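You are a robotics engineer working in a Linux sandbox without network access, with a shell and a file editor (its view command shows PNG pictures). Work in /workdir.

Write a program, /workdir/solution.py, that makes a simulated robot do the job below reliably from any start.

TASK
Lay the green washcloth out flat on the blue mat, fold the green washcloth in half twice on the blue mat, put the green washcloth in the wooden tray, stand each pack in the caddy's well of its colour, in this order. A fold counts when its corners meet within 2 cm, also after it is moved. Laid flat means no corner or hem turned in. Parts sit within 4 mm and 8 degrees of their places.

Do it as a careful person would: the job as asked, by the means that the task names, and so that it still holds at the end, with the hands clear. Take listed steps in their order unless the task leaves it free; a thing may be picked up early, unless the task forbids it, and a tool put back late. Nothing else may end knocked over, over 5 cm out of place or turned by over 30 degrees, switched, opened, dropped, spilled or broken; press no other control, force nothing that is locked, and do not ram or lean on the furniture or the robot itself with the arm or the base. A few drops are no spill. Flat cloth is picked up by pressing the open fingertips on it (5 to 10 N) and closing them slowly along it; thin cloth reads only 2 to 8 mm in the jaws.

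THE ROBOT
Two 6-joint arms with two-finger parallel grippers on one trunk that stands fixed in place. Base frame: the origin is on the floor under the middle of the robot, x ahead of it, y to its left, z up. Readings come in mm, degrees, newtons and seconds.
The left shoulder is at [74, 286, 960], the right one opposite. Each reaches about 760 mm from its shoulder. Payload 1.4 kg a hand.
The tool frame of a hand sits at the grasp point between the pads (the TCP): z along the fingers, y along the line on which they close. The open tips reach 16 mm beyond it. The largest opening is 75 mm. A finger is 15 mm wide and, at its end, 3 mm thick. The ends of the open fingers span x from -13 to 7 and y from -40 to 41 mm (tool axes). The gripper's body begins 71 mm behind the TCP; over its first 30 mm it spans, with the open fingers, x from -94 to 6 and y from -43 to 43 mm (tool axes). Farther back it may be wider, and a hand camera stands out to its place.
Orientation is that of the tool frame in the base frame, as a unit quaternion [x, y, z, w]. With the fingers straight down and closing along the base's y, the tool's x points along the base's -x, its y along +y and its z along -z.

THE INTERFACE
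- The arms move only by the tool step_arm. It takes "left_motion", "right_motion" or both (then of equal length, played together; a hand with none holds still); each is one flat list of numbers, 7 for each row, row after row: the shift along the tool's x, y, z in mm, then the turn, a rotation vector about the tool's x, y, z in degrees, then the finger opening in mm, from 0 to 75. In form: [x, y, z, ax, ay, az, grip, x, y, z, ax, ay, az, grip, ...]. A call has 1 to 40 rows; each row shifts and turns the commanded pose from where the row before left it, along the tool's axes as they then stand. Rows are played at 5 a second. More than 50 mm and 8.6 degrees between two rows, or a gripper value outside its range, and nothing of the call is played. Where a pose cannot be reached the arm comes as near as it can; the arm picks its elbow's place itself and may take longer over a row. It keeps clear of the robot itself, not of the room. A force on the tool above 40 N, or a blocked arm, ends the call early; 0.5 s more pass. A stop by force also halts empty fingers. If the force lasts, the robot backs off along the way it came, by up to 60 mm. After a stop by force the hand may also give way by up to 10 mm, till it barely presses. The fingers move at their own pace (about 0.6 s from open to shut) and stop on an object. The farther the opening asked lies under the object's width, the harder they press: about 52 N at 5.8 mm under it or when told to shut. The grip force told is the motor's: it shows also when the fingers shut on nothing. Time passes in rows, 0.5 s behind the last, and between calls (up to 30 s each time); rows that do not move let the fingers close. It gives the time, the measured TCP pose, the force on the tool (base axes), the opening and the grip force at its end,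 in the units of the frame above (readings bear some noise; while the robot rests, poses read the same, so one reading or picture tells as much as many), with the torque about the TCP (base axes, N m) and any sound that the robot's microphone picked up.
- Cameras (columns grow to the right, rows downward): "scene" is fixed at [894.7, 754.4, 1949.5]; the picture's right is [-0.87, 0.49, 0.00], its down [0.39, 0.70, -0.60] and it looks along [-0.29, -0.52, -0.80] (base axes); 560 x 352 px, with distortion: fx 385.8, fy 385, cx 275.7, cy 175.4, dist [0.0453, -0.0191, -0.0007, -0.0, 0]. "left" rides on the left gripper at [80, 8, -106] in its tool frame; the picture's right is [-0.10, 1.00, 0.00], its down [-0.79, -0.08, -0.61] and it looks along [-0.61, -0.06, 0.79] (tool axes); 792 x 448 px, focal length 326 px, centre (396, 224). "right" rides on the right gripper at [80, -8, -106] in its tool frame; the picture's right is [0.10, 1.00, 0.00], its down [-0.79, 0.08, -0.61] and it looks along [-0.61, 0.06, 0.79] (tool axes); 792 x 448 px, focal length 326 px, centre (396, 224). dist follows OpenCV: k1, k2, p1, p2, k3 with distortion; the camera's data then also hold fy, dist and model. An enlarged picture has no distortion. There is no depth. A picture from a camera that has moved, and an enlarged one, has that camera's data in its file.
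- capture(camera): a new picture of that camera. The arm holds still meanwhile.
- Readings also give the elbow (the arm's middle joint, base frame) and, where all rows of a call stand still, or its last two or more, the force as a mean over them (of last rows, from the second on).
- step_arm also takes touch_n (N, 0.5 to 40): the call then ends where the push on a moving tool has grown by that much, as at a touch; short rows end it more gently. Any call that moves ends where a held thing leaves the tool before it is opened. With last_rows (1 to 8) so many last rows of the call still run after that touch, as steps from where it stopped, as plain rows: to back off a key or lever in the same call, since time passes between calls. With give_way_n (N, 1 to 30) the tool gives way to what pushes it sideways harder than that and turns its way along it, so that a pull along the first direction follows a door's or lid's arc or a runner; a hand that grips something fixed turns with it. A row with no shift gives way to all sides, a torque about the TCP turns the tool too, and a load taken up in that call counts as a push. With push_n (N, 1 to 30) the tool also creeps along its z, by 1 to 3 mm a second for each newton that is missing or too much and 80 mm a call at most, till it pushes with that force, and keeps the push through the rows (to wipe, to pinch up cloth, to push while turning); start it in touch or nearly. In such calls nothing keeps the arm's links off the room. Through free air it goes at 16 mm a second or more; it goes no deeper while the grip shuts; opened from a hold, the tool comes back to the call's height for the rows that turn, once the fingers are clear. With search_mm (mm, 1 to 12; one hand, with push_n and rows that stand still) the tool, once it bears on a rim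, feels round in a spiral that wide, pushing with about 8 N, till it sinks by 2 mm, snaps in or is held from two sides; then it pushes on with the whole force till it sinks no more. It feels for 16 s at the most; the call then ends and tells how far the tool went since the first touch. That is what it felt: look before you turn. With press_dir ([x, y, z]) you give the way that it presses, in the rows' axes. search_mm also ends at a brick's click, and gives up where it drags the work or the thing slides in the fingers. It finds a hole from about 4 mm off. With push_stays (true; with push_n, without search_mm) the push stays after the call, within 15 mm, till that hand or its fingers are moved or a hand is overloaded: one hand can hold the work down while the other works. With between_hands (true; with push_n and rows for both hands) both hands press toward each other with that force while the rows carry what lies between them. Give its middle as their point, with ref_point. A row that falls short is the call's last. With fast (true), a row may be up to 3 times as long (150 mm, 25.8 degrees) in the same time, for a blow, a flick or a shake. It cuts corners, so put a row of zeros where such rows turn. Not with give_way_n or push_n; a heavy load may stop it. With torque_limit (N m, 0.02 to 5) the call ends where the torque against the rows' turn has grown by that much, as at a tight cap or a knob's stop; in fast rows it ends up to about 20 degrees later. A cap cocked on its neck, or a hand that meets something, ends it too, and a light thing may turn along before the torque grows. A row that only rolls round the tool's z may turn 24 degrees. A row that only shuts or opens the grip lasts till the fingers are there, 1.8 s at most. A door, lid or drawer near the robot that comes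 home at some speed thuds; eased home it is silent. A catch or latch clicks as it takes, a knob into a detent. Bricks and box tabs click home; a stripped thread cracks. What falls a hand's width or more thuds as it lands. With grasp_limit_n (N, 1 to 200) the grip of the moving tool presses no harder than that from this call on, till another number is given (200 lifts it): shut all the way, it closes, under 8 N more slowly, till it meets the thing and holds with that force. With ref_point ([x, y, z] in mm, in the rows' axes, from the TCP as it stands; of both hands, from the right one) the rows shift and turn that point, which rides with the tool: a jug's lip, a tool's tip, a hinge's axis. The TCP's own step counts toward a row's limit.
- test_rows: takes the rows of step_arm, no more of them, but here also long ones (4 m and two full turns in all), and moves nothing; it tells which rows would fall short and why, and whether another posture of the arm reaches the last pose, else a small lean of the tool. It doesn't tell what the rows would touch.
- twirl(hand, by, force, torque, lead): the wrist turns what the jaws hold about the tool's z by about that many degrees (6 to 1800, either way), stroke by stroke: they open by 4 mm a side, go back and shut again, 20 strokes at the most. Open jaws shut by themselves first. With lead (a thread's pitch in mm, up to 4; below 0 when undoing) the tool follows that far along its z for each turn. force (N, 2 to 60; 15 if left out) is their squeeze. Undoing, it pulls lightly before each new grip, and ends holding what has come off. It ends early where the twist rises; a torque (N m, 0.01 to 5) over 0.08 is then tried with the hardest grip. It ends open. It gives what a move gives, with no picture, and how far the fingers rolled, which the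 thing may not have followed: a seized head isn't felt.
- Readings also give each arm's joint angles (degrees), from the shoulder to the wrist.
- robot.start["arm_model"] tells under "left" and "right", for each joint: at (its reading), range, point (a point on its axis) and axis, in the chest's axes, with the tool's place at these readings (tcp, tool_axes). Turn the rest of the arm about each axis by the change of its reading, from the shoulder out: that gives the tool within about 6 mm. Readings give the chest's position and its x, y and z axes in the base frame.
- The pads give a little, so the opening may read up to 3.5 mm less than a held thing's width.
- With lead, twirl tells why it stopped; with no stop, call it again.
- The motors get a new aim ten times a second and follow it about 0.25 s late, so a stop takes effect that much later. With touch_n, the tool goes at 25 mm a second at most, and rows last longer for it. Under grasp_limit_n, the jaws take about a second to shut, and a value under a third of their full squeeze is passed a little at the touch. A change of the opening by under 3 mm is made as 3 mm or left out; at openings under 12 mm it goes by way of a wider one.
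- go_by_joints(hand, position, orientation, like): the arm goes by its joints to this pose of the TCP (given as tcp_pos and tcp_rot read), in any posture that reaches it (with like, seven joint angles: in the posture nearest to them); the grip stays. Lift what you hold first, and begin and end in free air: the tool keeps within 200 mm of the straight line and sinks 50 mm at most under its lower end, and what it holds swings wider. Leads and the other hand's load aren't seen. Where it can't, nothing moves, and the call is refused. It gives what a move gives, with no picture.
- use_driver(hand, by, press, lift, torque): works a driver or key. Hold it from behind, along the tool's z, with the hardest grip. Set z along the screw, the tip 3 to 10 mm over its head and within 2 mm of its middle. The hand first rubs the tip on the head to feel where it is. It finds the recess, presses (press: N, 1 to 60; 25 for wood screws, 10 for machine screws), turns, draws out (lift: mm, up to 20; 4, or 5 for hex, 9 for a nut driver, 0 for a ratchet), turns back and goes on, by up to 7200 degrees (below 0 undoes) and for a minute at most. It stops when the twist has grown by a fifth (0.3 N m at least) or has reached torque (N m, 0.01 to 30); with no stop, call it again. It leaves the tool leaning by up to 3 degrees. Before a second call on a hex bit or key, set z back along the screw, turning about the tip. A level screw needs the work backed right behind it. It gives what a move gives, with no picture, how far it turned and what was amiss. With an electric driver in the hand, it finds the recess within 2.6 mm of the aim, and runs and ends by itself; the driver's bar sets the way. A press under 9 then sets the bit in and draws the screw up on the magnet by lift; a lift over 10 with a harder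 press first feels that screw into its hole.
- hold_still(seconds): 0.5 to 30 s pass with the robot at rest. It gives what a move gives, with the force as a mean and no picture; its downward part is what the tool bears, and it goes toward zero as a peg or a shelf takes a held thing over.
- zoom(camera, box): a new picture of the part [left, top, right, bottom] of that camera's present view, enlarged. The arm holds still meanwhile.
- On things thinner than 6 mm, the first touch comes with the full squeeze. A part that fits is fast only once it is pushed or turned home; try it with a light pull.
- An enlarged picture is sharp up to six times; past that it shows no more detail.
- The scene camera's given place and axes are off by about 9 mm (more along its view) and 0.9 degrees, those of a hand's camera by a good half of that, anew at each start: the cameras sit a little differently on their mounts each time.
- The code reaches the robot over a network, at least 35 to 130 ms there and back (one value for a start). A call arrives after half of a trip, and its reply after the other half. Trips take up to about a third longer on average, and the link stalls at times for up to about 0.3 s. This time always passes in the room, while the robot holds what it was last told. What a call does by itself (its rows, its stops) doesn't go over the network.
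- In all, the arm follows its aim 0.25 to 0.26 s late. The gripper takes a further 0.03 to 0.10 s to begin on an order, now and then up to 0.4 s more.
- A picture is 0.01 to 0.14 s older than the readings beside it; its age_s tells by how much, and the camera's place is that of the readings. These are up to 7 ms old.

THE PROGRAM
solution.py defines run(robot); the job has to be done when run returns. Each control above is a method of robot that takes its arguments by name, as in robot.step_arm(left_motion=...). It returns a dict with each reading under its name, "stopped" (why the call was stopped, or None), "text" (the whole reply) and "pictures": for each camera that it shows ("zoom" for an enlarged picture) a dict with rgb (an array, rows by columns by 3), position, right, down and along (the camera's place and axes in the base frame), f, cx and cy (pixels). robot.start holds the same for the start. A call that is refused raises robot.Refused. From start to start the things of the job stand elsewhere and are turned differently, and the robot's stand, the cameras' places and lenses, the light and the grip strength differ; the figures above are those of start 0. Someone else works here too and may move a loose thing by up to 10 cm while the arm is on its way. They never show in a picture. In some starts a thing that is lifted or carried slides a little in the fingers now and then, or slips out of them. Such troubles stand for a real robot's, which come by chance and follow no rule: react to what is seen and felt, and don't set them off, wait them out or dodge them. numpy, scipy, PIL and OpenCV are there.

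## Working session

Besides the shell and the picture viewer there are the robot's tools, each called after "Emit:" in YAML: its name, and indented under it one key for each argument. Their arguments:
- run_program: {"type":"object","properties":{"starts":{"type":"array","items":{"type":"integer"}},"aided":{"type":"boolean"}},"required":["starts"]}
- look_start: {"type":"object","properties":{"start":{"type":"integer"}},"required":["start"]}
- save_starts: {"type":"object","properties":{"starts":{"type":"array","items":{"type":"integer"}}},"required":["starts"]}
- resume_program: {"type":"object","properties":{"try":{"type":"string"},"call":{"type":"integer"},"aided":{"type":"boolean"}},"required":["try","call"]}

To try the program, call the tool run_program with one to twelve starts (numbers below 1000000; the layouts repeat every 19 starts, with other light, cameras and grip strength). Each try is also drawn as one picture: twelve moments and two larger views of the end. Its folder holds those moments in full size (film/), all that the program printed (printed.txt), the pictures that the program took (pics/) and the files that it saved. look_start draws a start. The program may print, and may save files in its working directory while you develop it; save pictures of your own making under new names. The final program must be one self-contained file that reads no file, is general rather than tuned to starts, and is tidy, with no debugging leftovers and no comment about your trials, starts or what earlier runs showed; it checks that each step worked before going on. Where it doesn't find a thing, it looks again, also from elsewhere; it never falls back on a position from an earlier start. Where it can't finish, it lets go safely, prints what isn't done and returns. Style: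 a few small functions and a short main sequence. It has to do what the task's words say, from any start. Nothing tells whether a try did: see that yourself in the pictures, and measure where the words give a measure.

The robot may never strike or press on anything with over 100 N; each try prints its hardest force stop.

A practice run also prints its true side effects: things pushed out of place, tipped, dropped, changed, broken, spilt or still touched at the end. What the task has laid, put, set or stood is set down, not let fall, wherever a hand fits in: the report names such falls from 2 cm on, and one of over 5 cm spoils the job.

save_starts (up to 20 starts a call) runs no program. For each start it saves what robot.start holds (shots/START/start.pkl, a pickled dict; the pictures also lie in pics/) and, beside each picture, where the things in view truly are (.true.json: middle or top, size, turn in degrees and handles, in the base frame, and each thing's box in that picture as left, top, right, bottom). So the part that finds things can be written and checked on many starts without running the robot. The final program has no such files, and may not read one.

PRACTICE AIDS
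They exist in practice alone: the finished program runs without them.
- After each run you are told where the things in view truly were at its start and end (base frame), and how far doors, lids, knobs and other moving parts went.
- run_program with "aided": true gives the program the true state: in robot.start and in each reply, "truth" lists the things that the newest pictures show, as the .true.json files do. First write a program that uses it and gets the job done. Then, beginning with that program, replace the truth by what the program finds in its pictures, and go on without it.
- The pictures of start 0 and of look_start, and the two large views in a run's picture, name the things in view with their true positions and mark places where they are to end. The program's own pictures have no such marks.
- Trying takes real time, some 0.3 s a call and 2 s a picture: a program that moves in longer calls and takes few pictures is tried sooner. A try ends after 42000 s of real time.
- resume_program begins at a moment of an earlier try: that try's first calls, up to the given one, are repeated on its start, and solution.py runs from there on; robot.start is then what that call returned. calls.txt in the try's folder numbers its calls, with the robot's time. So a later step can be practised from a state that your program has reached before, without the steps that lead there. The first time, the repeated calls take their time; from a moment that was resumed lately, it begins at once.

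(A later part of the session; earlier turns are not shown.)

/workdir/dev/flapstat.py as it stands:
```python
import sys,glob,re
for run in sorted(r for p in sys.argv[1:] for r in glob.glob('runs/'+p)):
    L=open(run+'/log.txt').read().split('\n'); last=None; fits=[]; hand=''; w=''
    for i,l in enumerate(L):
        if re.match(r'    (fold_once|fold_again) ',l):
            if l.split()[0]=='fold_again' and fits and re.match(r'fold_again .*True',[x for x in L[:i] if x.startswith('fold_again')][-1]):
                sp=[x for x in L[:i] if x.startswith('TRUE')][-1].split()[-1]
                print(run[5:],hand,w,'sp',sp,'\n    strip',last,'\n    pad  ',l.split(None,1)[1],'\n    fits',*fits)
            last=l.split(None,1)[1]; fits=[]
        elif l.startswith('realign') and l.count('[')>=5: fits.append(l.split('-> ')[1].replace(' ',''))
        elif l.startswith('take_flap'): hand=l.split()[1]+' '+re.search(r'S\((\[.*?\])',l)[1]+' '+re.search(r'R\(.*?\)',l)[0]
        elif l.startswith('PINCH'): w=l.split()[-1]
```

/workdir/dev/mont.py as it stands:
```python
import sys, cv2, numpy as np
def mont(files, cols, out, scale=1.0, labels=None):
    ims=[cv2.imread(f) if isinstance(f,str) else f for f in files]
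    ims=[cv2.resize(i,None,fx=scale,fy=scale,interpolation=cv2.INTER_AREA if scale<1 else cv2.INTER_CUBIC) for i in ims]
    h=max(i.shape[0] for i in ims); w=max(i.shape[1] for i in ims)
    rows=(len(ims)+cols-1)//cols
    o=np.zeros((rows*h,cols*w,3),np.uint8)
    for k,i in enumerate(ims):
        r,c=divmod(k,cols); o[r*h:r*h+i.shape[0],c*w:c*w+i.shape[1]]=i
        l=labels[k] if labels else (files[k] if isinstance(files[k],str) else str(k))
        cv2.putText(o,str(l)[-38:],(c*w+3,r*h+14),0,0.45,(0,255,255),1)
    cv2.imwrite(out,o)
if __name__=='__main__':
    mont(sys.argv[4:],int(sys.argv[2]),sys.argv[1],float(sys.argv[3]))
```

Emit:
run_program:
  starts: [31,32,33,34,35,36,37,40]
  aided: true

```text
start 31: the program ran to its end; ended at 1334 s after 829 calls; force stops 0; side effects: wash rinse is still touched; picture: runs/109_start31/film.png
truly, at the start (base frame, mm): green washcloth middle [384.0, 308.0, 757.0], its own corners [[472.0, 336.0, 752.0], [465.0, 249.0, 743.0], [446.0, 216.0, 756.0], [267.0, 372.0, 749.0]], 40% lying open; blue mat top [478.0, -50.0, 741.0], turned -90.0 degrees; towel basket top [685.0, 274.0, 745.0], turned -113.0 degrees; baby shampoo bottle middle [338.0, -337.0, 795.0], turned -120.0 degrees; hair rinse bottle middle [298.0, -413.0, 790.0], turned 119.0 degrees; curl spray can middle [398.0, -412.0, 792.0], turned -117.0 degrees; hair butter jar middle [367.0, -525.0, 767.0], turned 151.0 degrees; scalp oil bottle middle [333.0, -276.0, 775.0], turned 106.0 degrees; hair foam bottle middle [527.0, -518.0, 782.0], turned 109.0 degrees; white hair wash caddy middle [538.0, -360.0, 755.0], turned -90.0 degrees
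truly, at the end (base frame, mm): green washcloth middle [688.0, 270.0, 760.0], its own corners [[614.0, 238.0, 755.0], [602.0, 243.0, 756.0], [604.0, 235.0, 765.0], [613.0, 236.0, 748.0]], 26% lying open; blue mat top [478.0, -50.0, 741.0], turned -90.0 degrees; towel basket top [685.0, 274.0, 745.0], turned -113.0 degrees; hair rinse bottle middle [549.0, -361.0, 821.0], turned 138.0 degrees; curl spray can middle [554.0, -420.0, 797.0], turned -83.0 degrees; scalp oil bottle middle [333.0, -276.0, 775.0], turned 106.0 degrees; hair foam bottle middle [527.0, -518.0, 782.0], turned 109.0 degrees; white hair wash caddy middle [521.0, -353.0, 755.0], turned -95.0 degrees; wooden tray middle [685.0, 274.0, 760.0], turned -113.0 degrees
EXC time limit

start 32: the program ran to its end; ended at 612 s after 354 calls; force stops 0; side effects: none; picture: runs/109_start32/film.png
truly, at the start (base frame, mm): green washcloth middle [326.0, 354.0, 756.0], its own corners [[406.0, 354.0, 767.0], [395.0, 279.0, 743.0], [315.0, 233.0, 744.0], [230.0, 444.0, 744.0]], 45% lying open; blue mat top [428.0, 0.0, 741.0], turned -90.0 degrees; towel basket top [557.0, 354.0, 745.0], turned -86.0 degrees; baby shampoo bottle middle [239.0, -327.0, 795.0], turned -12.0 degrees; hair rinse bottle middle [276.0, -425.0, 790.0], turned 25.0 degrees; curl spray can middle [371.0, -257.0, 792.0], turned 169.0 degrees; hair butter jar middle [349.0, -376.0, 767.0], turned 98.0 degrees; scalp oil bottle middle [309.0, -226.0, 775.0], turned 170.0 degrees; hair foam bottle middle [245.0, -236.0, 782.0], turned 136.0 degrees; white hair wash caddy middle [488.0, -310.0, 755.0], turned -90.0 degrees; wooden tray middle [557.0, 354.0, 760.0], turned -86.0 degrees
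truly, at the end (base frame, mm): green washcloth middle [557.0, 358.0, 758.0], its own corners [[493.0, 298.0, 755.0], [499.0, 294.0, 748.0], [498.0, 305.0, 769.0], [490.0, 299.0, 760.0]], 26% lying open; blue mat top [428.0, 0.0, 741.0], turned -90.0 degrees; towel basket top [557.0, 354.0, 745.0], turned -86.0 degrees; baby shampoo bottle middle [529.0, -245.0, 800.0], turned 33.0 degrees; hair rinse bottle middle [527.0, -311.0, 795.0], turned 51.0 degrees; curl spray can middle [528.0, -374.0, 797.0], turned 152.0 degrees; hair butter jar middle [459.0, -246.0, 772.0], turned 122.0 degrees; scalp oil bottle middle [461.0, -311.0, 780.0], turned 153.0 degrees; hair foam bottle middle [459.0, -374.0, 787.0], turned 107.0 degrees; white hair wash caddy middle [488.0, -310.0, 755.0], turned -90.0 degrees; wooden tray middle [557.0, 354.0, 760.0], turned -86.0 degrees; yellow toddler t-shirt middle [447.0, 642.0, 760.0], its own corners (two of the hem, then the upper outer ends) [[402.0, 663.0, 741.0], [434.0, 659.0, 742.0], [385.0, 672.0, 743.0], [477.0, 588.0, 741.0]], the middle of its top edge [454.0, 711.0, 742.0], 28% lying open
done

start 33: the program ran to its end; ended at 669 s after 367 calls; force stops 0; side effects: none; picture: runs/109_start33/film.png
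truly, at the start (base frame, mm): green washcloth middle [460.0, 364.0, 755.0], its own corners [[539.0, 356.0, 746.0], [523.0, 292.0, 745.0], [381.0, 232.0, 743.0], [373.0, 481.0, 743.0]], 51% lying open; blue mat top [528.0, 0.0, 741.0], turned -90.0 degrees; towel basket top [735.0, 336.0, 745.0], turned -90.0 degrees; baby shampoo bottle middle [432.0, -367.0, 795.0], turned 134.0 degrees; hair rinse bottle middle [328.0, -250.0, 790.0], turned 162.0 degrees; curl spray can middle [328.0, -404.0, 792.0], turned 132.0 degrees; hair butter jar middle [384.0, -467.0, 767.0], turned 10.0 degrees; scalp oil bottle middle [412.0, -236.0, 775.0], turned -150.0 degrees; hair foam bottle middle [364.0, -343.0, 782.0], turned 71.0 degrees; white hair wash caddy middle [588.0, -310.0, 755.0], turned -90.0 degrees
truly, at the end (base frame, mm): green washcloth middle [731.0, 332.0, 760.0], its own corners [[645.0, 336.0, 752.0], [651.0, 330.0, 748.0], [644.0, 340.0, 764.0], [643.0, 343.0, 755.0]], 26% lying open; blue mat top [528.0, 0.0, 741.0], turned -90.0 degrees; towel basket top [734.0, 336.0, 745.0], turned -90.0 degrees; baby shampoo bottle middle [629.0, -245.0, 800.0], turned 135.0 degrees; hair rinse bottle middle [627.0, -309.0, 795.0], turned 151.0 degrees; curl spray can middle [629.0, -374.0, 797.0], turned 146.0 degrees; hair butter jar middle [560.0, -246.0, 772.0], turned 43.0 degrees; scalp oil bottle middle [561.0, -309.0, 780.0], turned -162.0 degrees; hair foam bottle middle [559.0, -375.0, 787.0], turned 71.0 degrees; white hair wash caddy middle [588.0, -310.0, 755.0], turned -90.0 degrees; yellow toddler t-shirt middle [547.0, 641.0, 760.0], its own corners (two of the hem, then the upper outer ends) [[502.0, 663.0, 741.0], [534.0, 659.0, 742.0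], [485.0, 672.0, 743.0], [577.0, 588.0, 741.0]], the middle of its top edge [554.0, 711.0, 742.0], 28% lying open
done

start 34: the program ran to its end; ended at 959 s after 488 calls; force stops 0; side effects: wash towel is still touched; picture: runs/109_start34/film.png
truly, at the start (base frame, mm): green washcloth middle [342.0, 305.0, 755.0], its own corners [[420.0, 310.0, 766.0], [415.0, 238.0, 744.0], [352.0, 184.0, 743.0], [230.0, 383.0, 744.0]], 46% lying open; blue mat top [428.0, -50.0, 741.0], turned -90.0 degrees; towel basket top [599.0, 305.0, 745.0], turned -98.0 degrees; baby shampoo bottle middle [353.0, -402.0, 795.0], turned 94.0 degrees; hair rinse bottle middle [426.0, -523.0, 790.0], turned -110.0 degrees; curl spray can middle [305.0, -529.0, 792.0], turned -43.0 degrees; hair butter jar middle [285.0, -424.0, 767.0], turned -76.0 degrees; scalp oil bottle middle [356.0, -527.0, 775.0], turned -2.0 degrees; hair foam bottle middle [263.0, -329.0, 782.0], turned 129.0 degrees; white hair wash caddy middle [488.0, -360.0, 755.0], turned -90.0 degrees
truly, at the end (base frame, mm): green washcloth middle [419.0, -34.0, 759.0], its own corners [[390.0, -135.0, 815.0], [371.0, 66.0, 818.0], [339.0, 80.0, 747.0], [382.0, -171.0, 757.0]], 49% lying open; blue mat top [428.0, -50.0, 741.0], turned -90.0 degrees; towel basket top [599.0, 305.0, 745.0], turned -98.0 degrees; baby shampoo bottle middle [353.0, -402.0, 795.0], turned 94.0 degrees; hair rinse bottle middle [426.0, -523.0, 790.0], turned -110.0 degrees; curl spray can middle [305.0, -529.0, 792.0], turned -43.0 degrees; hair butter jar middle [285.0, -424.0, 767.0], turned -76.0 degrees; scalp oil bottle middle [356.0, -527.0, 775.0], turned -2.0 degrees; hair foam bottle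 middle [263.0, -329.0, 782.0], turned 129.0 degrees; white hair wash caddy middle [488.0, -360.0, 755.0], turned -90.0 degrees; wooden tray middle [599.0, 305.0, 760.0], turned -98.0 degrees
EXC time limit

start 35: the program ran to its end; ended at 697 s after 416 calls; force stops 0; side effects: none; picture: runs/109_start35/film.png
truly, at the start (base frame, mm): green washcloth middle [380.0, 353.0, 755.0], its own corners [[462.0, 366.0, 768.0], [461.0, 292.0, 743.0], [399.0, 230.0, 744.0], [268.0, 425.0, 744.0]], 46% lying open; blue mat top [478.0, 0.0, 741.0], turned -90.0 degrees; towel basket top [656.0, 335.0, 745.0], turned -91.0 degrees; baby shampoo bottle middle [414.0, -330.0, 795.0], turned 126.0 degrees; hair rinse bottle middle [488.0, -473.0, 790.0], turned -93.0 degrees; curl spray can middle [316.0, -247.0, 792.0], turned 177.0 degrees; hair butter jar middle [385.0, -432.0, 767.0], turned 98.0 degrees; scalp oil bottle middle [385.0, -230.0, 775.0], turned -68.0 degrees; hair foam bottle middle [333.0, -312.0, 782.0], turned 85.0 degrees; white hair wash caddy middle [538.0, -310.0, 755.0], turned -90.0 degrees; wooden tray middle [656.0, 335.0, 760.0], turned -91.0 degrees
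truly, at the end (base frame, mm): green washcloth middle [659.0, 350.0, 760.0], its own corners [[604.0, 283.0, 756.0], [613.0, 282.0, 748.0], [600.0, 288.0, 767.0], [603.0, 287.0, 761.0]], 24% lying open; blue mat top [478.0, 0.0, 741.0], turned -90.0 degrees; towel basket top [656.0, 335.0, 745.0], turned -91.0 degrees; baby shampoo bottle middle [578.0, -248.0, 800.0], turned 137.0 degrees; hair rinse bottle middle [577.0, -309.0, 795.0], turned -11.0 degrees; curl spray can middle [578.0, -375.0, 797.0], turned 157.0 degrees; hair butter jar middle [510.0, -247.0, 772.0], turned 127.0 degrees; scalp oil bottle middle [511.0, -310.0, 780.0], turned -81.0 degrees; hair foam bottle middle [509.0, -375.0, 787.0], turned 77.0 degrees; white hair wash caddy middle [538.0, -310.0, 755.0], turned -90.0 degrees; yellow toddler t-shirt middle [497.0, 642.0, 760.0], its own corners (two of the hem, then the upper outer ends) [[452.0, 663.0, 741.0], [484.0, 659.0, 742.0], [435.0, 672.0, 743.0], [527.0, 588.0, 741.0]], the middle of its top edge [504.0, 711.0, 742.0], 28% lying open; wooden tray middle [656.0, 335.0, 760.0], turned -91.0 degrees
done

start 36: the program ran to its end; ended at 672 s after 403 calls; force stops 0; side effects: none; picture: runs/109_start36/film.png
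truly, at the start (base frame, mm): green washcloth middle [439.0, 270.0, 754.0], its own corners [[523.0, 257.0, 750.0], [484.0, 188.0, 744.0], [343.0, 147.0, 743.0], [364.0, 400.0, 743.0]], 54% lying open; blue mat top [528.0, -100.0, 741.0], turned -90.0 degrees; towel basket top [761.0, 214.0, 745.0], turned -120.0 degrees; baby shampoo bottle middle [407.0, -476.0, 795.0], turned 48.0 degrees; hair rinse bottle middle [475.0, -429.0, 790.0], turned -8.0 degrees; curl spray can middle [423.0, -338.0, 792.0], turned 132.0 degrees; hair butter jar middle [352.0, -406.0, 767.0], turned -1.0 degrees; scalp oil bottle middle [318.0, -312.0, 775.0], turned 162.0 degrees; hair foam bottle middle [349.0, -549.0, 782.0], turned -160.0 degrees; white hair wash caddy middle [588.0, -410.0, 755.0], turned -90.0 degrees
truly, at the end (base frame, mm): green washcloth middle [752.0, 216.0, 760.0], its own corners [[661.0, 200.0, 753.0], [673.0, 198.0, 748.0], [672.0, 193.0, 764.0], [670.0, 212.0, 756.0]], 26% lying open; blue mat top [528.0, -100.0, 741.0], turned -90.0 degrees; towel basket top [761.0, 214.0, 745.0], turned -120.0 degrees; baby shampoo bottle middle [627.0, -345.0, 800.0], turned 69.0 degrees; hair rinse bottle middle [629.0, -411.0, 795.0], turned 29.0 degrees; curl spray can middle [629.0, -473.0, 797.0], turned 92.0 degrees; hair butter jar middle [559.0, -348.0, 772.0], turned 12.0 degrees; scalp oil bottle middle [560.0, -411.0, 780.0], turned 153.0 degrees; hair foam bottle middle [559.0, -473.0, 787.0], turned -138.0 degrees; white hair wash caddy middle [588.0, -410.0, 755.0], turned -90.0 degrees; yellow toddler t-shirt middle [547.0, 541.0, 760.0], its own corners (two of the hem, then the upper outer ends) [[502.0, 563.0, 741.0], [534.0, 559.0, 742.0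], [485.0, 572.0, 743.0], [577.0, 488.0, 741.0]], the middle of its top edge [554.0, 611.0, 742.0], 28% lying open
done

start 37: the program ran to its end; ended at 681 s after 399 calls; force stops 0; side effects: none; picture: runs/109_start37/film.png
truly, at the start (base frame, mm): green washcloth middle [349.0, 243.0, 754.0], its own corners [[433.0, 261.0, 766.0], [428.0, 175.0, 743.0], [377.0, 130.0, 743.0], [231.0, 311.0, 744.0]], 47% lying open; blue mat top [428.0, -100.0, 741.0], turned -90.0 degrees; towel basket top [598.0, 247.0, 745.0], turned -113.0 degrees; baby shampoo bottle middle [372.0, -420.0, 795.0], turned 155.0 degrees; hair rinse bottle middle [237.0, -586.0, 790.0], turned -12.0 degrees; curl spray can middle [313.0, -499.0, 792.0], turned -105.0 degrees; hair butter jar middle [329.0, -562.0, 767.0], turned -162.0 degrees; scalp oil bottle middle [235.0, -483.0, 775.0], turned 154.0 degrees; hair foam bottle middle [271.0, -359.0, 782.0], turned 49.0 degrees; white hair wash caddy middle [488.0, -410.0, 755.0], turned -90.0 degrees; wooden tray middle [598.0, 247.0, 760.0], turned -113.0 degrees
truly, at the end (base frame, mm): green washcloth middle [598.0, 253.0, 760.0], its own corners [[514.0, 238.0, 752.0], [522.0, 230.0, 748.0], [514.0, 229.0, 766.0], [510.0, 235.0, 758.0]], 26% lying open; blue mat top [428.0, -100.0, 741.0], turned -90.0 degrees; towel basket top [598.0, 247.0, 745.0], turned -113.0 degrees; baby shampoo bottle middle [528.0, -347.0, 800.0], turned 170.0 degrees; hair rinse bottle middle [528.0, -409.0, 795.0], turned 17.0 degrees; curl spray can middle [527.0, -474.0, 797.0], turned -88.0 degrees; hair butter jar middle [460.0, -347.0, 772.0], turned -124.0 degrees; scalp oil bottle middle [459.0, -409.0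, 780.0], turned -176.0 degrees; hair foam bottle middle [461.0, -474.0, 787.0], turned 42.0 degrees; white hair wash caddy middle [488.0, -410.0, 755.0], turned -90.0 degrees; yellow toddler t-shirt middle [447.0, 542.0, 760.0], its own corners (two of the hem, then the upper outer ends) [[402.0, 563.0, 741.0], [434.0, 559.0, 742.0], [385.0, 572.0, 743.0], [477.0, 488.0, 741.0]], the middle of its top edge [454.0, 611.0, 742.0], 28% lying open; wooden tray middle [598.0, 247.0, 760.0], turned -113.0 degrees
done

start 40: the program ran to its end; ended at 700 s after 436 calls; force stops 0; side effects: none; picture: runs/109_start40/film.png
truly, at the start (base frame, mm): green washcloth middle [422.0, 358.0, 755.0], its own corners [[505.0, 358.0, 766.0], [487.0, 278.0, 743.0], [434.0, 238.0, 747.0], [320.0, 450.0, 744.0]], 46% lying open; blue mat top [528.0, 0.0, 741.0], turned -90.0 degrees; towel basket top [683.0, 336.0, 745.0], turned -78.0 degrees; baby shampoo bottle middle [330.0, -239.0, 795.0], turned -164.0 degrees; hair rinse bottle middle [466.0, -233.0, 790.0], turned -85.0 degrees; curl spray can middle [370.0, -309.0, 792.0], turned 108.0 degrees; hair butter jar middle [373.0, -406.0, 767.0], turned -84.0 degrees; scalp oil bottle middle [338.0, -469.0, 775.0], turned -60.0 degrees; hair foam bottle middle [399.0, -234.0, 782.0], turned 21.0 degrees; white hair wash caddy middle [588.0, -310.0, 755.0], turned -90.0 degrees
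truly, at the end (base frame, mm): green washcloth middle [676.0, 329.0, 759.0], its own corners [[614.0, 392.0, 755.0], [609.0, 377.0, 748.0], [608.0, 387.0, 766.0], [608.0, 385.0, 761.0]], 25% lying open; blue mat top [528.0, 0.0, 741.0], turned -90.0 degrees; towel basket top [683.0, 336.0, 745.0], turned -78.0 degrees; baby shampoo bottle middle [628.0, -245.0, 800.0], turned 173.0 degrees; hair rinse bottle middle [627.0, -310.0, 795.0], turned -125.0 degrees; curl spray can middle [629.0, -373.0, 797.0], turned 87.0 degrees; hair butter jar middle [559.0, -247.0, 772.0], turned -59.0 degrees; scalp oil bottle middle [560.0, -311.0, 780.0], turned -30.0 degrees; hair foam bottle middle [561.0, -373.0, 787.0], turned 2.0 degrees; white hair wash caddy middle [588.0, -310.0, 755.0], turned -90.0 degrees; yellow toddler t-shirt middle [547.0, 641.0, 760.0], its own corners (two of the hem, then the upper outer ends) [[502.0, 663.0, 741.0], [534.0, 659.0, 742.0], [485.0, 672.0, 743.0], [577.0, 588.0, 741.0]], the middle of its top edge [554.0, 711.0, 742.0], 28% lying open
done
```

```bash
cd /workdir && python3 dev/story.py '109*' && python3 dev/endstat.py '109*' && python3 dev/flapstat.py '109*'; grep -h "^is_smooth\|^is_pad" runs/109*/log.txt | cut -c1-100 | awk '{print $1,$NF}' | sort | uniq -c
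```

```text
109_start31 1:.44 (l50>4.2) DRAG 2:.91 (l48>4.0 r48>3.8) SPREAD_OUT 3:1.01 (l48>3.4 r48>4.2) h- h+ h- FOLD_ONCE 4:.49 5:.50 (l30>5.9 r30>3.6) (l25>2.5) SPREAD_OUT STRETCH 6:.77 (l48>3.8 r48>3.8) SPREAD_OUT 7:.90 (l48>4.9 r48>7.4) SPREAD_OUT 8:.89 (l48>4.0 r48>3.8) SPREAD_OUT 9:.91 (l48>4.4 r48>6.3) SPREAD_OUT 10:.90 (l30>0.0 r30>3.6) (l35>3.8) SPREAD_OUT STRETCH 11:.80 (l48>2.5 r48>4.0) SPREAD_OUT 12:.99 (l48>3.6 r48>4.6) h- h- h+ h+ FOLD_ONCE 13:.51 SLIDE FOLD_AGAIN! 14:.51 (l58>6.8) FOLD_AGAIN 15:.27 sp14 (l75>9.7) INTO_TRAY 16:.29 sp13 P- P- P+ RuntimeError: time limit
109_start32 1:.50 (l50>4.0) DRAG 2:.80 (l48>4.7 r48>3.8) SPREAD_OUT 3:.99 (l48>4.9 r48>3.8) h- h+ h+ FOLD_ONCE 4:.50 (l58>6.1) FOLD_AGAIN 5:.26 sp16 (l75>8.6) INTO_TRAY 6:.27 sp11 P+ P+ P+ P+ P+ P+ VERDICT spread 11 y2/0 t1/0 p1/0 o0/0 g1/0 r0/0
109_start33 1:.54 (r50>4.3) DRAG 2:.83 (l48>3.9 r48>3.9) SPREAD_OUT 3:1.00 (l48>3.9 r48>4.0) h- h- h- h+ h+ FOLD_ONCE 4:.51 (l58>6.7) FOLD_AGAIN 5:.26 sp18 (l75>10.5) INTO_TRAY 6:.29 sp15 P+ P+ P+ P+ P+ P+ VERDICT spread 15 y2/0 t1/0 p2/0 o0/0 g1/0 r1/0
109_start34 1:.50 (r50>4.1) DRAG 2:.81 (l48>4.1 r48>3.8) SPREAD_OUT 3:.99 [STOP #90] (l48>4.1 r48>3.9) h+ h+ FOLD_ONCE 4:.51 (l58>5.4) FOLD_AGAIN 5:.25 sp16 6:.27 sp16 (r30>2.9) DRAG 7:.42 (l30>4.1 r30>0.0) (r35>3.6) SPREAD_OUT STRETCH 8:.62 (l48>4.1 r48>4.1) SPREAD_OUT 9:1.01 (l48>4.3 r48>3.0) h- h- h- h- h- h- h- h- h+ h+ FOLD_ONCE 10:.49 11:.49 (l30>5.3 r30>2.6) (l25>4.8) STRETCH! 12:.26 (l50>7.3) DRAG 13:.35 (l50>5.2) DRAG 14:.35 SLIDE 15:.37 (l30>4.2 r30>3.7) SPREAD_OUT STRETCH 16:.62 (l30>3.8 r30>3.9) SPREAD_OUT STRETCH 17:.86 (l48>7.8 r48>4.3) SPREAD_OUT 18:.82 (l48>4.0 r48>2.5) SPREAD_OUT 19:1.01 (l48>3.7 r48>3.0) h- h- h- h- h- h- h- h- h- RuntimeError: time limit
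109_start35 1:.50 (l50>4.0) DRAG 2:.82 (l48>4.2 r48>4.0) SPREAD_OUT 3:1.00 (l48>4.0 r48>3.7) h+ h+ FOLD_ONCE 4:.51 (l58>7.3) FOLD_AGAIN 5:.26 sp9 (l75>7.5) INTO_TRAY 6:.28 sp14 P+ P+ P+ P+ P+ P+ VERDICT spread 14 y2/0 t1/0 p1/0 o1/0 g1/0 r1/0
109_start36 1:.57 (r50>3.9) DRAG 2:.82 (l48>4.4 r48>3.9) SPREAD_OUT 3:.99 (l48>5.5 r48>3.7) h- h+ h+ FOLD_ONCE 4:.52 SLIDE FOLD_AGAIN! 5:.50 (r58>7.8) FOLD_AGAIN 6:.27 sp22 (l75>8.7) INTO_TRAY 7:.28 sp19 P+ P+ P+ P+ P+ P+ VERDICT spread 19 y1/0 t2/0 p2/0 o2/0 g1/0 r1/0
109_start37 1:.52 (l50>4.1) DRAG 2:.81 (l48>3.7 r48>4.1) SPREAD_OUT 3:1.00 (l48>4.1 r48>4.1) h+ h+ FOLD_ONCE 4:.53 SLIDE FOLD_AGAIN! 5:.53 (l58>6.7) FOLD_AGAIN 6:.26 sp13 (l75>8.5) INTO_TRAY 7:.28 sp13 P+ P+ P+ P+ P+ P+ VERDICT spread 13 y1/0 t1/0 p0/0 o1/0 g1/0 r1/0
109_start40 1:.48 (l50>4.1) DRAG 2:.84 (l48>4.1 r48>4.1) SPREAD_OUT 3:.99 (l48>4.8 r48>4.1) h- h- h- h- h- h- h+ h+ FOLD_ONCE 4:.49 (l58>6.7) FOLD_AGAIN 5:.26 sp6 (l75>8.5) INTO_TRAY 6:.29 sp16 P+ P+ P+ P+ P+ P+ VERDICT spread 16 y1/0 t0/0 p2/0 o1/0 g1/0 r1/0
109_start31 pad 2-1,3-4,flap (  6,  2) ( -0, 10) (  4,  6) sp 14 | tray (  2, -0) (  7,  5) ( -2, 10) sp 13
109_start32 pad 2-1,3-4,flap (  4,  6) ( -5, 10) ( 11,  1) sp 16 | tray (  4,  6) ( -6,  8) (  6,  2) sp 11
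109_start33 pad 2-1,3-4,flap (  5,  9) ( -3,  9) ( 10,  6) sp 18 | tray ( -1,  8) (  1,  3) (  2,  9) sp 15
109_start35 pad 2-1,3-4,flap (  3,  8) ( -1,  2) (  7, -1) sp  9 | tray (  2,  9) ( -1, -3) (  6,  7) sp 14
109_start36 pad 2-1,3-4,flap (  0,  2) (  1, 13) ( 18,  4) sp 22 | tray ( -5, 11) ( 15, 12) (  5, -1) sp 19
109_start37 pad 2-1,3-4,flap (  1,  8) ( -4,  7) (  5,  5) sp 13 | tray (  3, 11) (  3,  7) ( -5,  4) sp 13
109_start40 pad 2-1,3-4,flap ( -1,  4) ( -3, -0) (  3,  1) sp  6 | tray (  6, 15) ( -0, -2) ( -3,  2) sp 16
pad    mean [ 2.7  5.5 -2.3  7.2  8.3  3.3] sd [2.2 2.6 2.  4.5 5.  2.7]
tray   mean [1.6 8.6 2.5 4.3 1.2 4.7] sd [3.3 4.3 6.1 5.  4.3 4. ]
change mean [-1.1  3.1  4.8 -2.9 -7.1  1.4] sd [4.  4.5 4.6 2.  3.4 3.9]
slope [0.  0.4 2.4 1.  0.6 0.5] r [0.  0.2 0.8 0.9 0.8 0.4]
tray spreads [11 13 13 14 15 16 19] ok 1.00
flap nulled  [ 9 10 10 11 13 16 19]
all nulled   [ 6  7  8 11 12 12 14]
109_start31 (left [402.0, -29.0] R(-27,11) 6.8)] sp 14 
    strip D(79,97|756) C(-72,-96|752) B(-79,-103|747) A(72,101|744) 
    pad   D(1,-2|749) C(2,8|755) B(2,-2|764) A(-5,-4|744) 
    fits [-4.6,-3.3,1.6] [-3.5,-0.9,1.6]
109_start32 (left [396.5, 20.6] R(-6,9) 6.1)] sp 16 
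    strip D(15,124|757) C(10,125|746) B(-9,-133|744) A(-16,-117|748) 
    pad   D(-4,2|750) C(-7,-4|744) B(9,-4|769) A(3,6|760) 
    fits [-8.3,-18.6,1.9] [-8.8,-17.7,2.1]
109_start33 (left [442.8, 22.9] R(-7,17) 6.7)] sp 18 
    strip D(16,128|747) C(13,121|744) B(-12,-133|744) A(-17,-116|747) 
    pad   D(-3,1|749) C(-8,-7|744) B(7,-1|766) A(4,7|758) 
    fits [-7.0,-13.6,0.2] [-7.9,-13.3,0.2]
109_start34 (left [388.8, -5.1] R(0,25) 5.4)] sp 16 
    strip D(3,125|762) C(-3,125|745) B(2,-133|744) A(-3,-117|749) 
    pad   D(-3,4|753) C(-6,-3|744) B(7,-8|774) A(3,6|759) 
    fits [-1.8,-12.5,0.6] [-3.3,-11.2,0.9]
109_start35 (left [388.5, 11.2] R(2,17) 7.3)] sp 9 
    strip D(1,128|749) C(0,125|744) B(1,-133|744) A(-2,-119|750) 
    pad   D(-2,5|749) C(-5,-3|744) B(4,-2|766) A(3,0|760) 
    fits [-5.0,-15.3,2.2] [-5.0,-15.8,2.7]
109_start36 (right [477.0, -92.3] R(28,7) 7.8)] sp 22 
    strip D(-65,107|759) C(-66,108|744) B(72,-113|744) A(59,-101|748) 
    pad   D(-9,-1|757) C(-9,-4|744) B(9,-4|767) A(9,9|763) 
    fits [-3.7,-9.0,3.0] [-4.8,-10.7,3.2]
109_start37 (left [392.0, -73.1] R(-26,19) 6.7)] sp 13 
    strip D(50,119|749) C(48,115|744) B(-48,-124|744) A(-49,-111|749) 
    pad   D(-2,1|749) C(-3,-6|744) B(4,-1|766) A(1,6|759) 
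    fits [-11.2,-7.7,1.4] [-10.1,-3.3,0.0] [-11.4,-0.4,0.1] [-6.3,2.6,-2.6]
109_start40 (left [461.3, 36.2] R(-10,14) 6.7)] sp 6 
    strip D(23,114|767) C(19,126|744) B(-20,-128|744) A(-22,-111|748) 
    pad   D(-2,1|755) C(-1,-3|744) B(3,1|766) A(0,1|761) 
    fits [-10.7,-16.2,1.8] [-11.6,-14.4,1.7]
      1 is_pad False
      7 is_pad True
      1 is_smooth False
      7 is_smooth True
```

View /workdir/runs/109_start31/film.png

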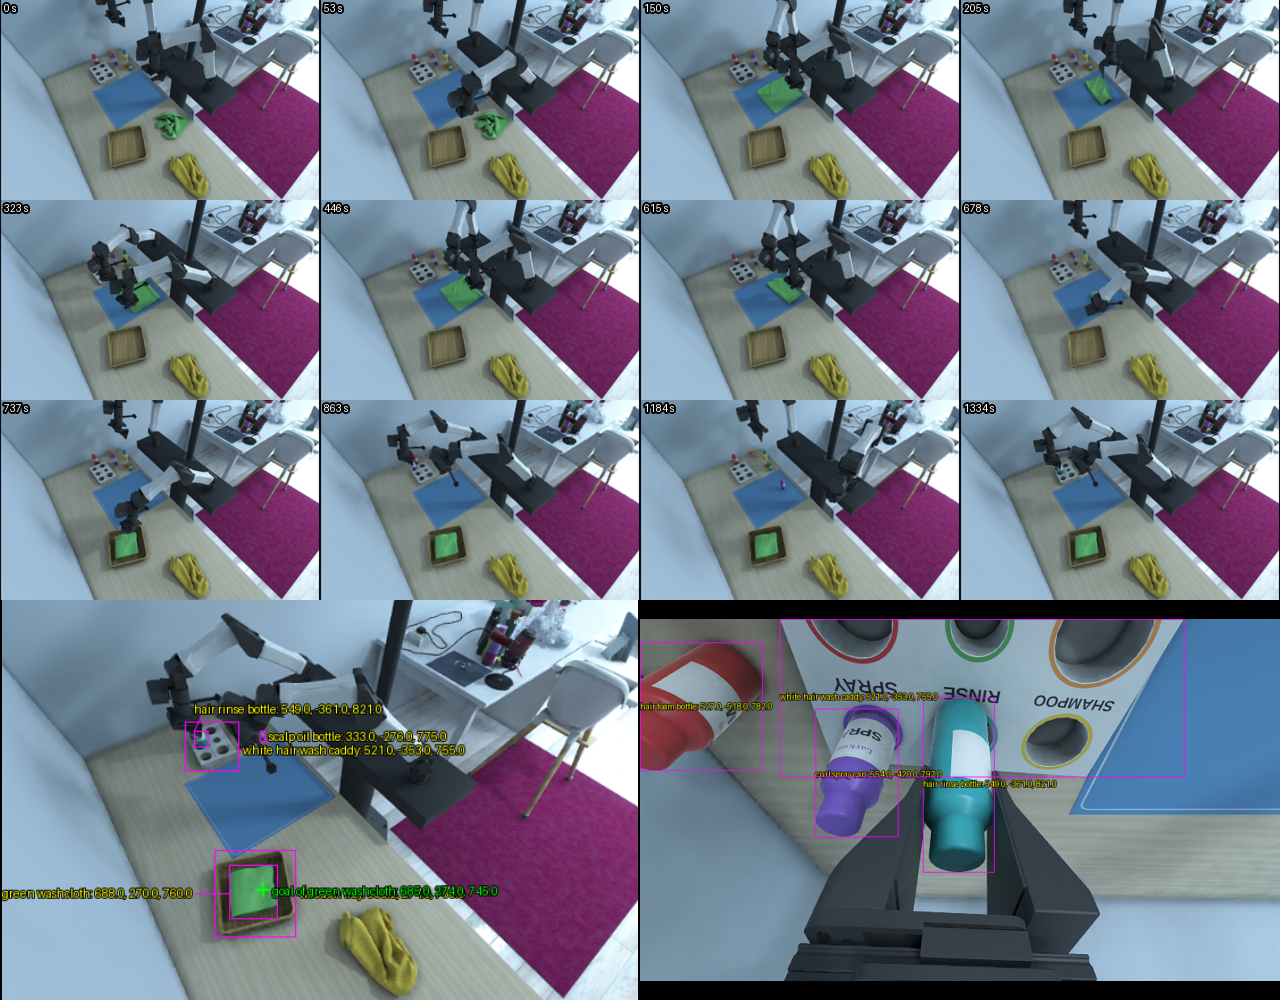

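```bash
cd /workdir && grep -h "^SEE 4 \|^SEE 5 " runs/109_start31/log.txt; grep -h "^SEE [4-6] \|^SEE 1[0-2] \|^SEE 19" runs/109_start34/log.txt; grep -n "#90 " runs/109_start34/log.txt | cut -c1-300; python3 dev/mont.py /tmp/m.png 4 0.8 runs/109_start31/t_0[4678].png runs/109_start34/t_0[45].png runs/109_start34/t_1[029].png runs/109_start31/t_09.png runs/109_start31/t_1[01].png
```

```text
SEE 4 S([391.6, -44.6] [141.2, 263.7] yaw -4.7 a 0.49 u 0) views 2 lack 35.6 fill 0.848 [[377, 76], [311, -169], [328, -157], [364, 80]] [744.0, 744.0, 753.0, 744.0] 0.49 spread 255
SEE 5 S([389.9, -47.6] [142.8, 266.1] yaw -2.4 a 0.50 u 0) views 2 lack 41.4 fill 0.847 [[377, 76], [311, -169], [328, -157], [364, 80]] [744.0, 744.0, 753.0, 744.0] 0.49 spread 255
SEE 4 S([388.8, -5.1] [131.0, 266.1] yaw 0.8 a 0.51 u 0) views 3 lack 6.9 fill 0.944 [[328, 121], [322, 120], [332, -137], [327, -122]] [762.0, 745.0, 744.0, 749.0] 0.51 spread 258
SEE 5 S([382.7, 48.5] [126.4, 134.3] yaw 1.2 a 0.25 u 0) views 2 lack 8.0 fill 0.946 [[319, 114], [316, 107], [329, 102], [325, 116]] [753.0, 744.0, 774.0, 759.0] 0.27 spread 16
SEE 6 S([384.0, 50.1] [132.2, 141.9] yaw 0.7 a 0.27 u 0) views 2 lack 9.4 fill 0.936 [[319, 114], [316, 107], [329, 102], [325, 116]] [753.0, 744.0, 774.0, 759.0] 0.27 spread 16
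SEE 10 S([377.9, 34.7] [134.9, 260.5] yaw 10.9 a 0.49 u 0) views 3 lack 24.4 fill 0.891 [[305, 147], [288, 139], [360, -104], [357, -94]] [756.0, 747.0, 747.0, 756.0] 0.47 spread 257
SEE 11 S([378.1, 30.2] [135.2, 260.0] yaw 10.6 a 0.49 u 0) views 2 lack 23.0 fill 0.905 [[305, 147], [288, 139], [360, -104], [357, -94]] [756.0, 747.0, 747.0, 756.0] 0.47 spread 257
SEE 12 S([409.0, -106.9] [143.7, 161.3] yaw -15.7 a 0.26 u 0) views 1 lack 38.9 fill 0.735 [[382, -60], [432, -92], [454, -35], [328, -125]] [744.0, 743.0, 744.0, 765.0] 0.23 spread 155
SEE 19 S([429.5, -23.7] [261.2, 261.8] yaw 5.7 a 1.01 u 0) views 2 lack 11.4 fill 0.948 [[322, -159], [287, 95], [541, 115], [566, -134]] [750.0, 746.0, 744.0, 744.0] 0.99 spread 361
109:  #90 t=177.3 rt=14.3 step_arm 13  l:[304.1, 72.9, 761.8] F[0.6, 0.5, 1.8] w4.1 r:[303.5, -106.7, 759.9] F[0.4, 0.2, 2.2] w4.0 stops so far: 1 stopped in row 13 (left hand): the arm was blocked (arm near the other arm); the commanded pose is now the measured one
```

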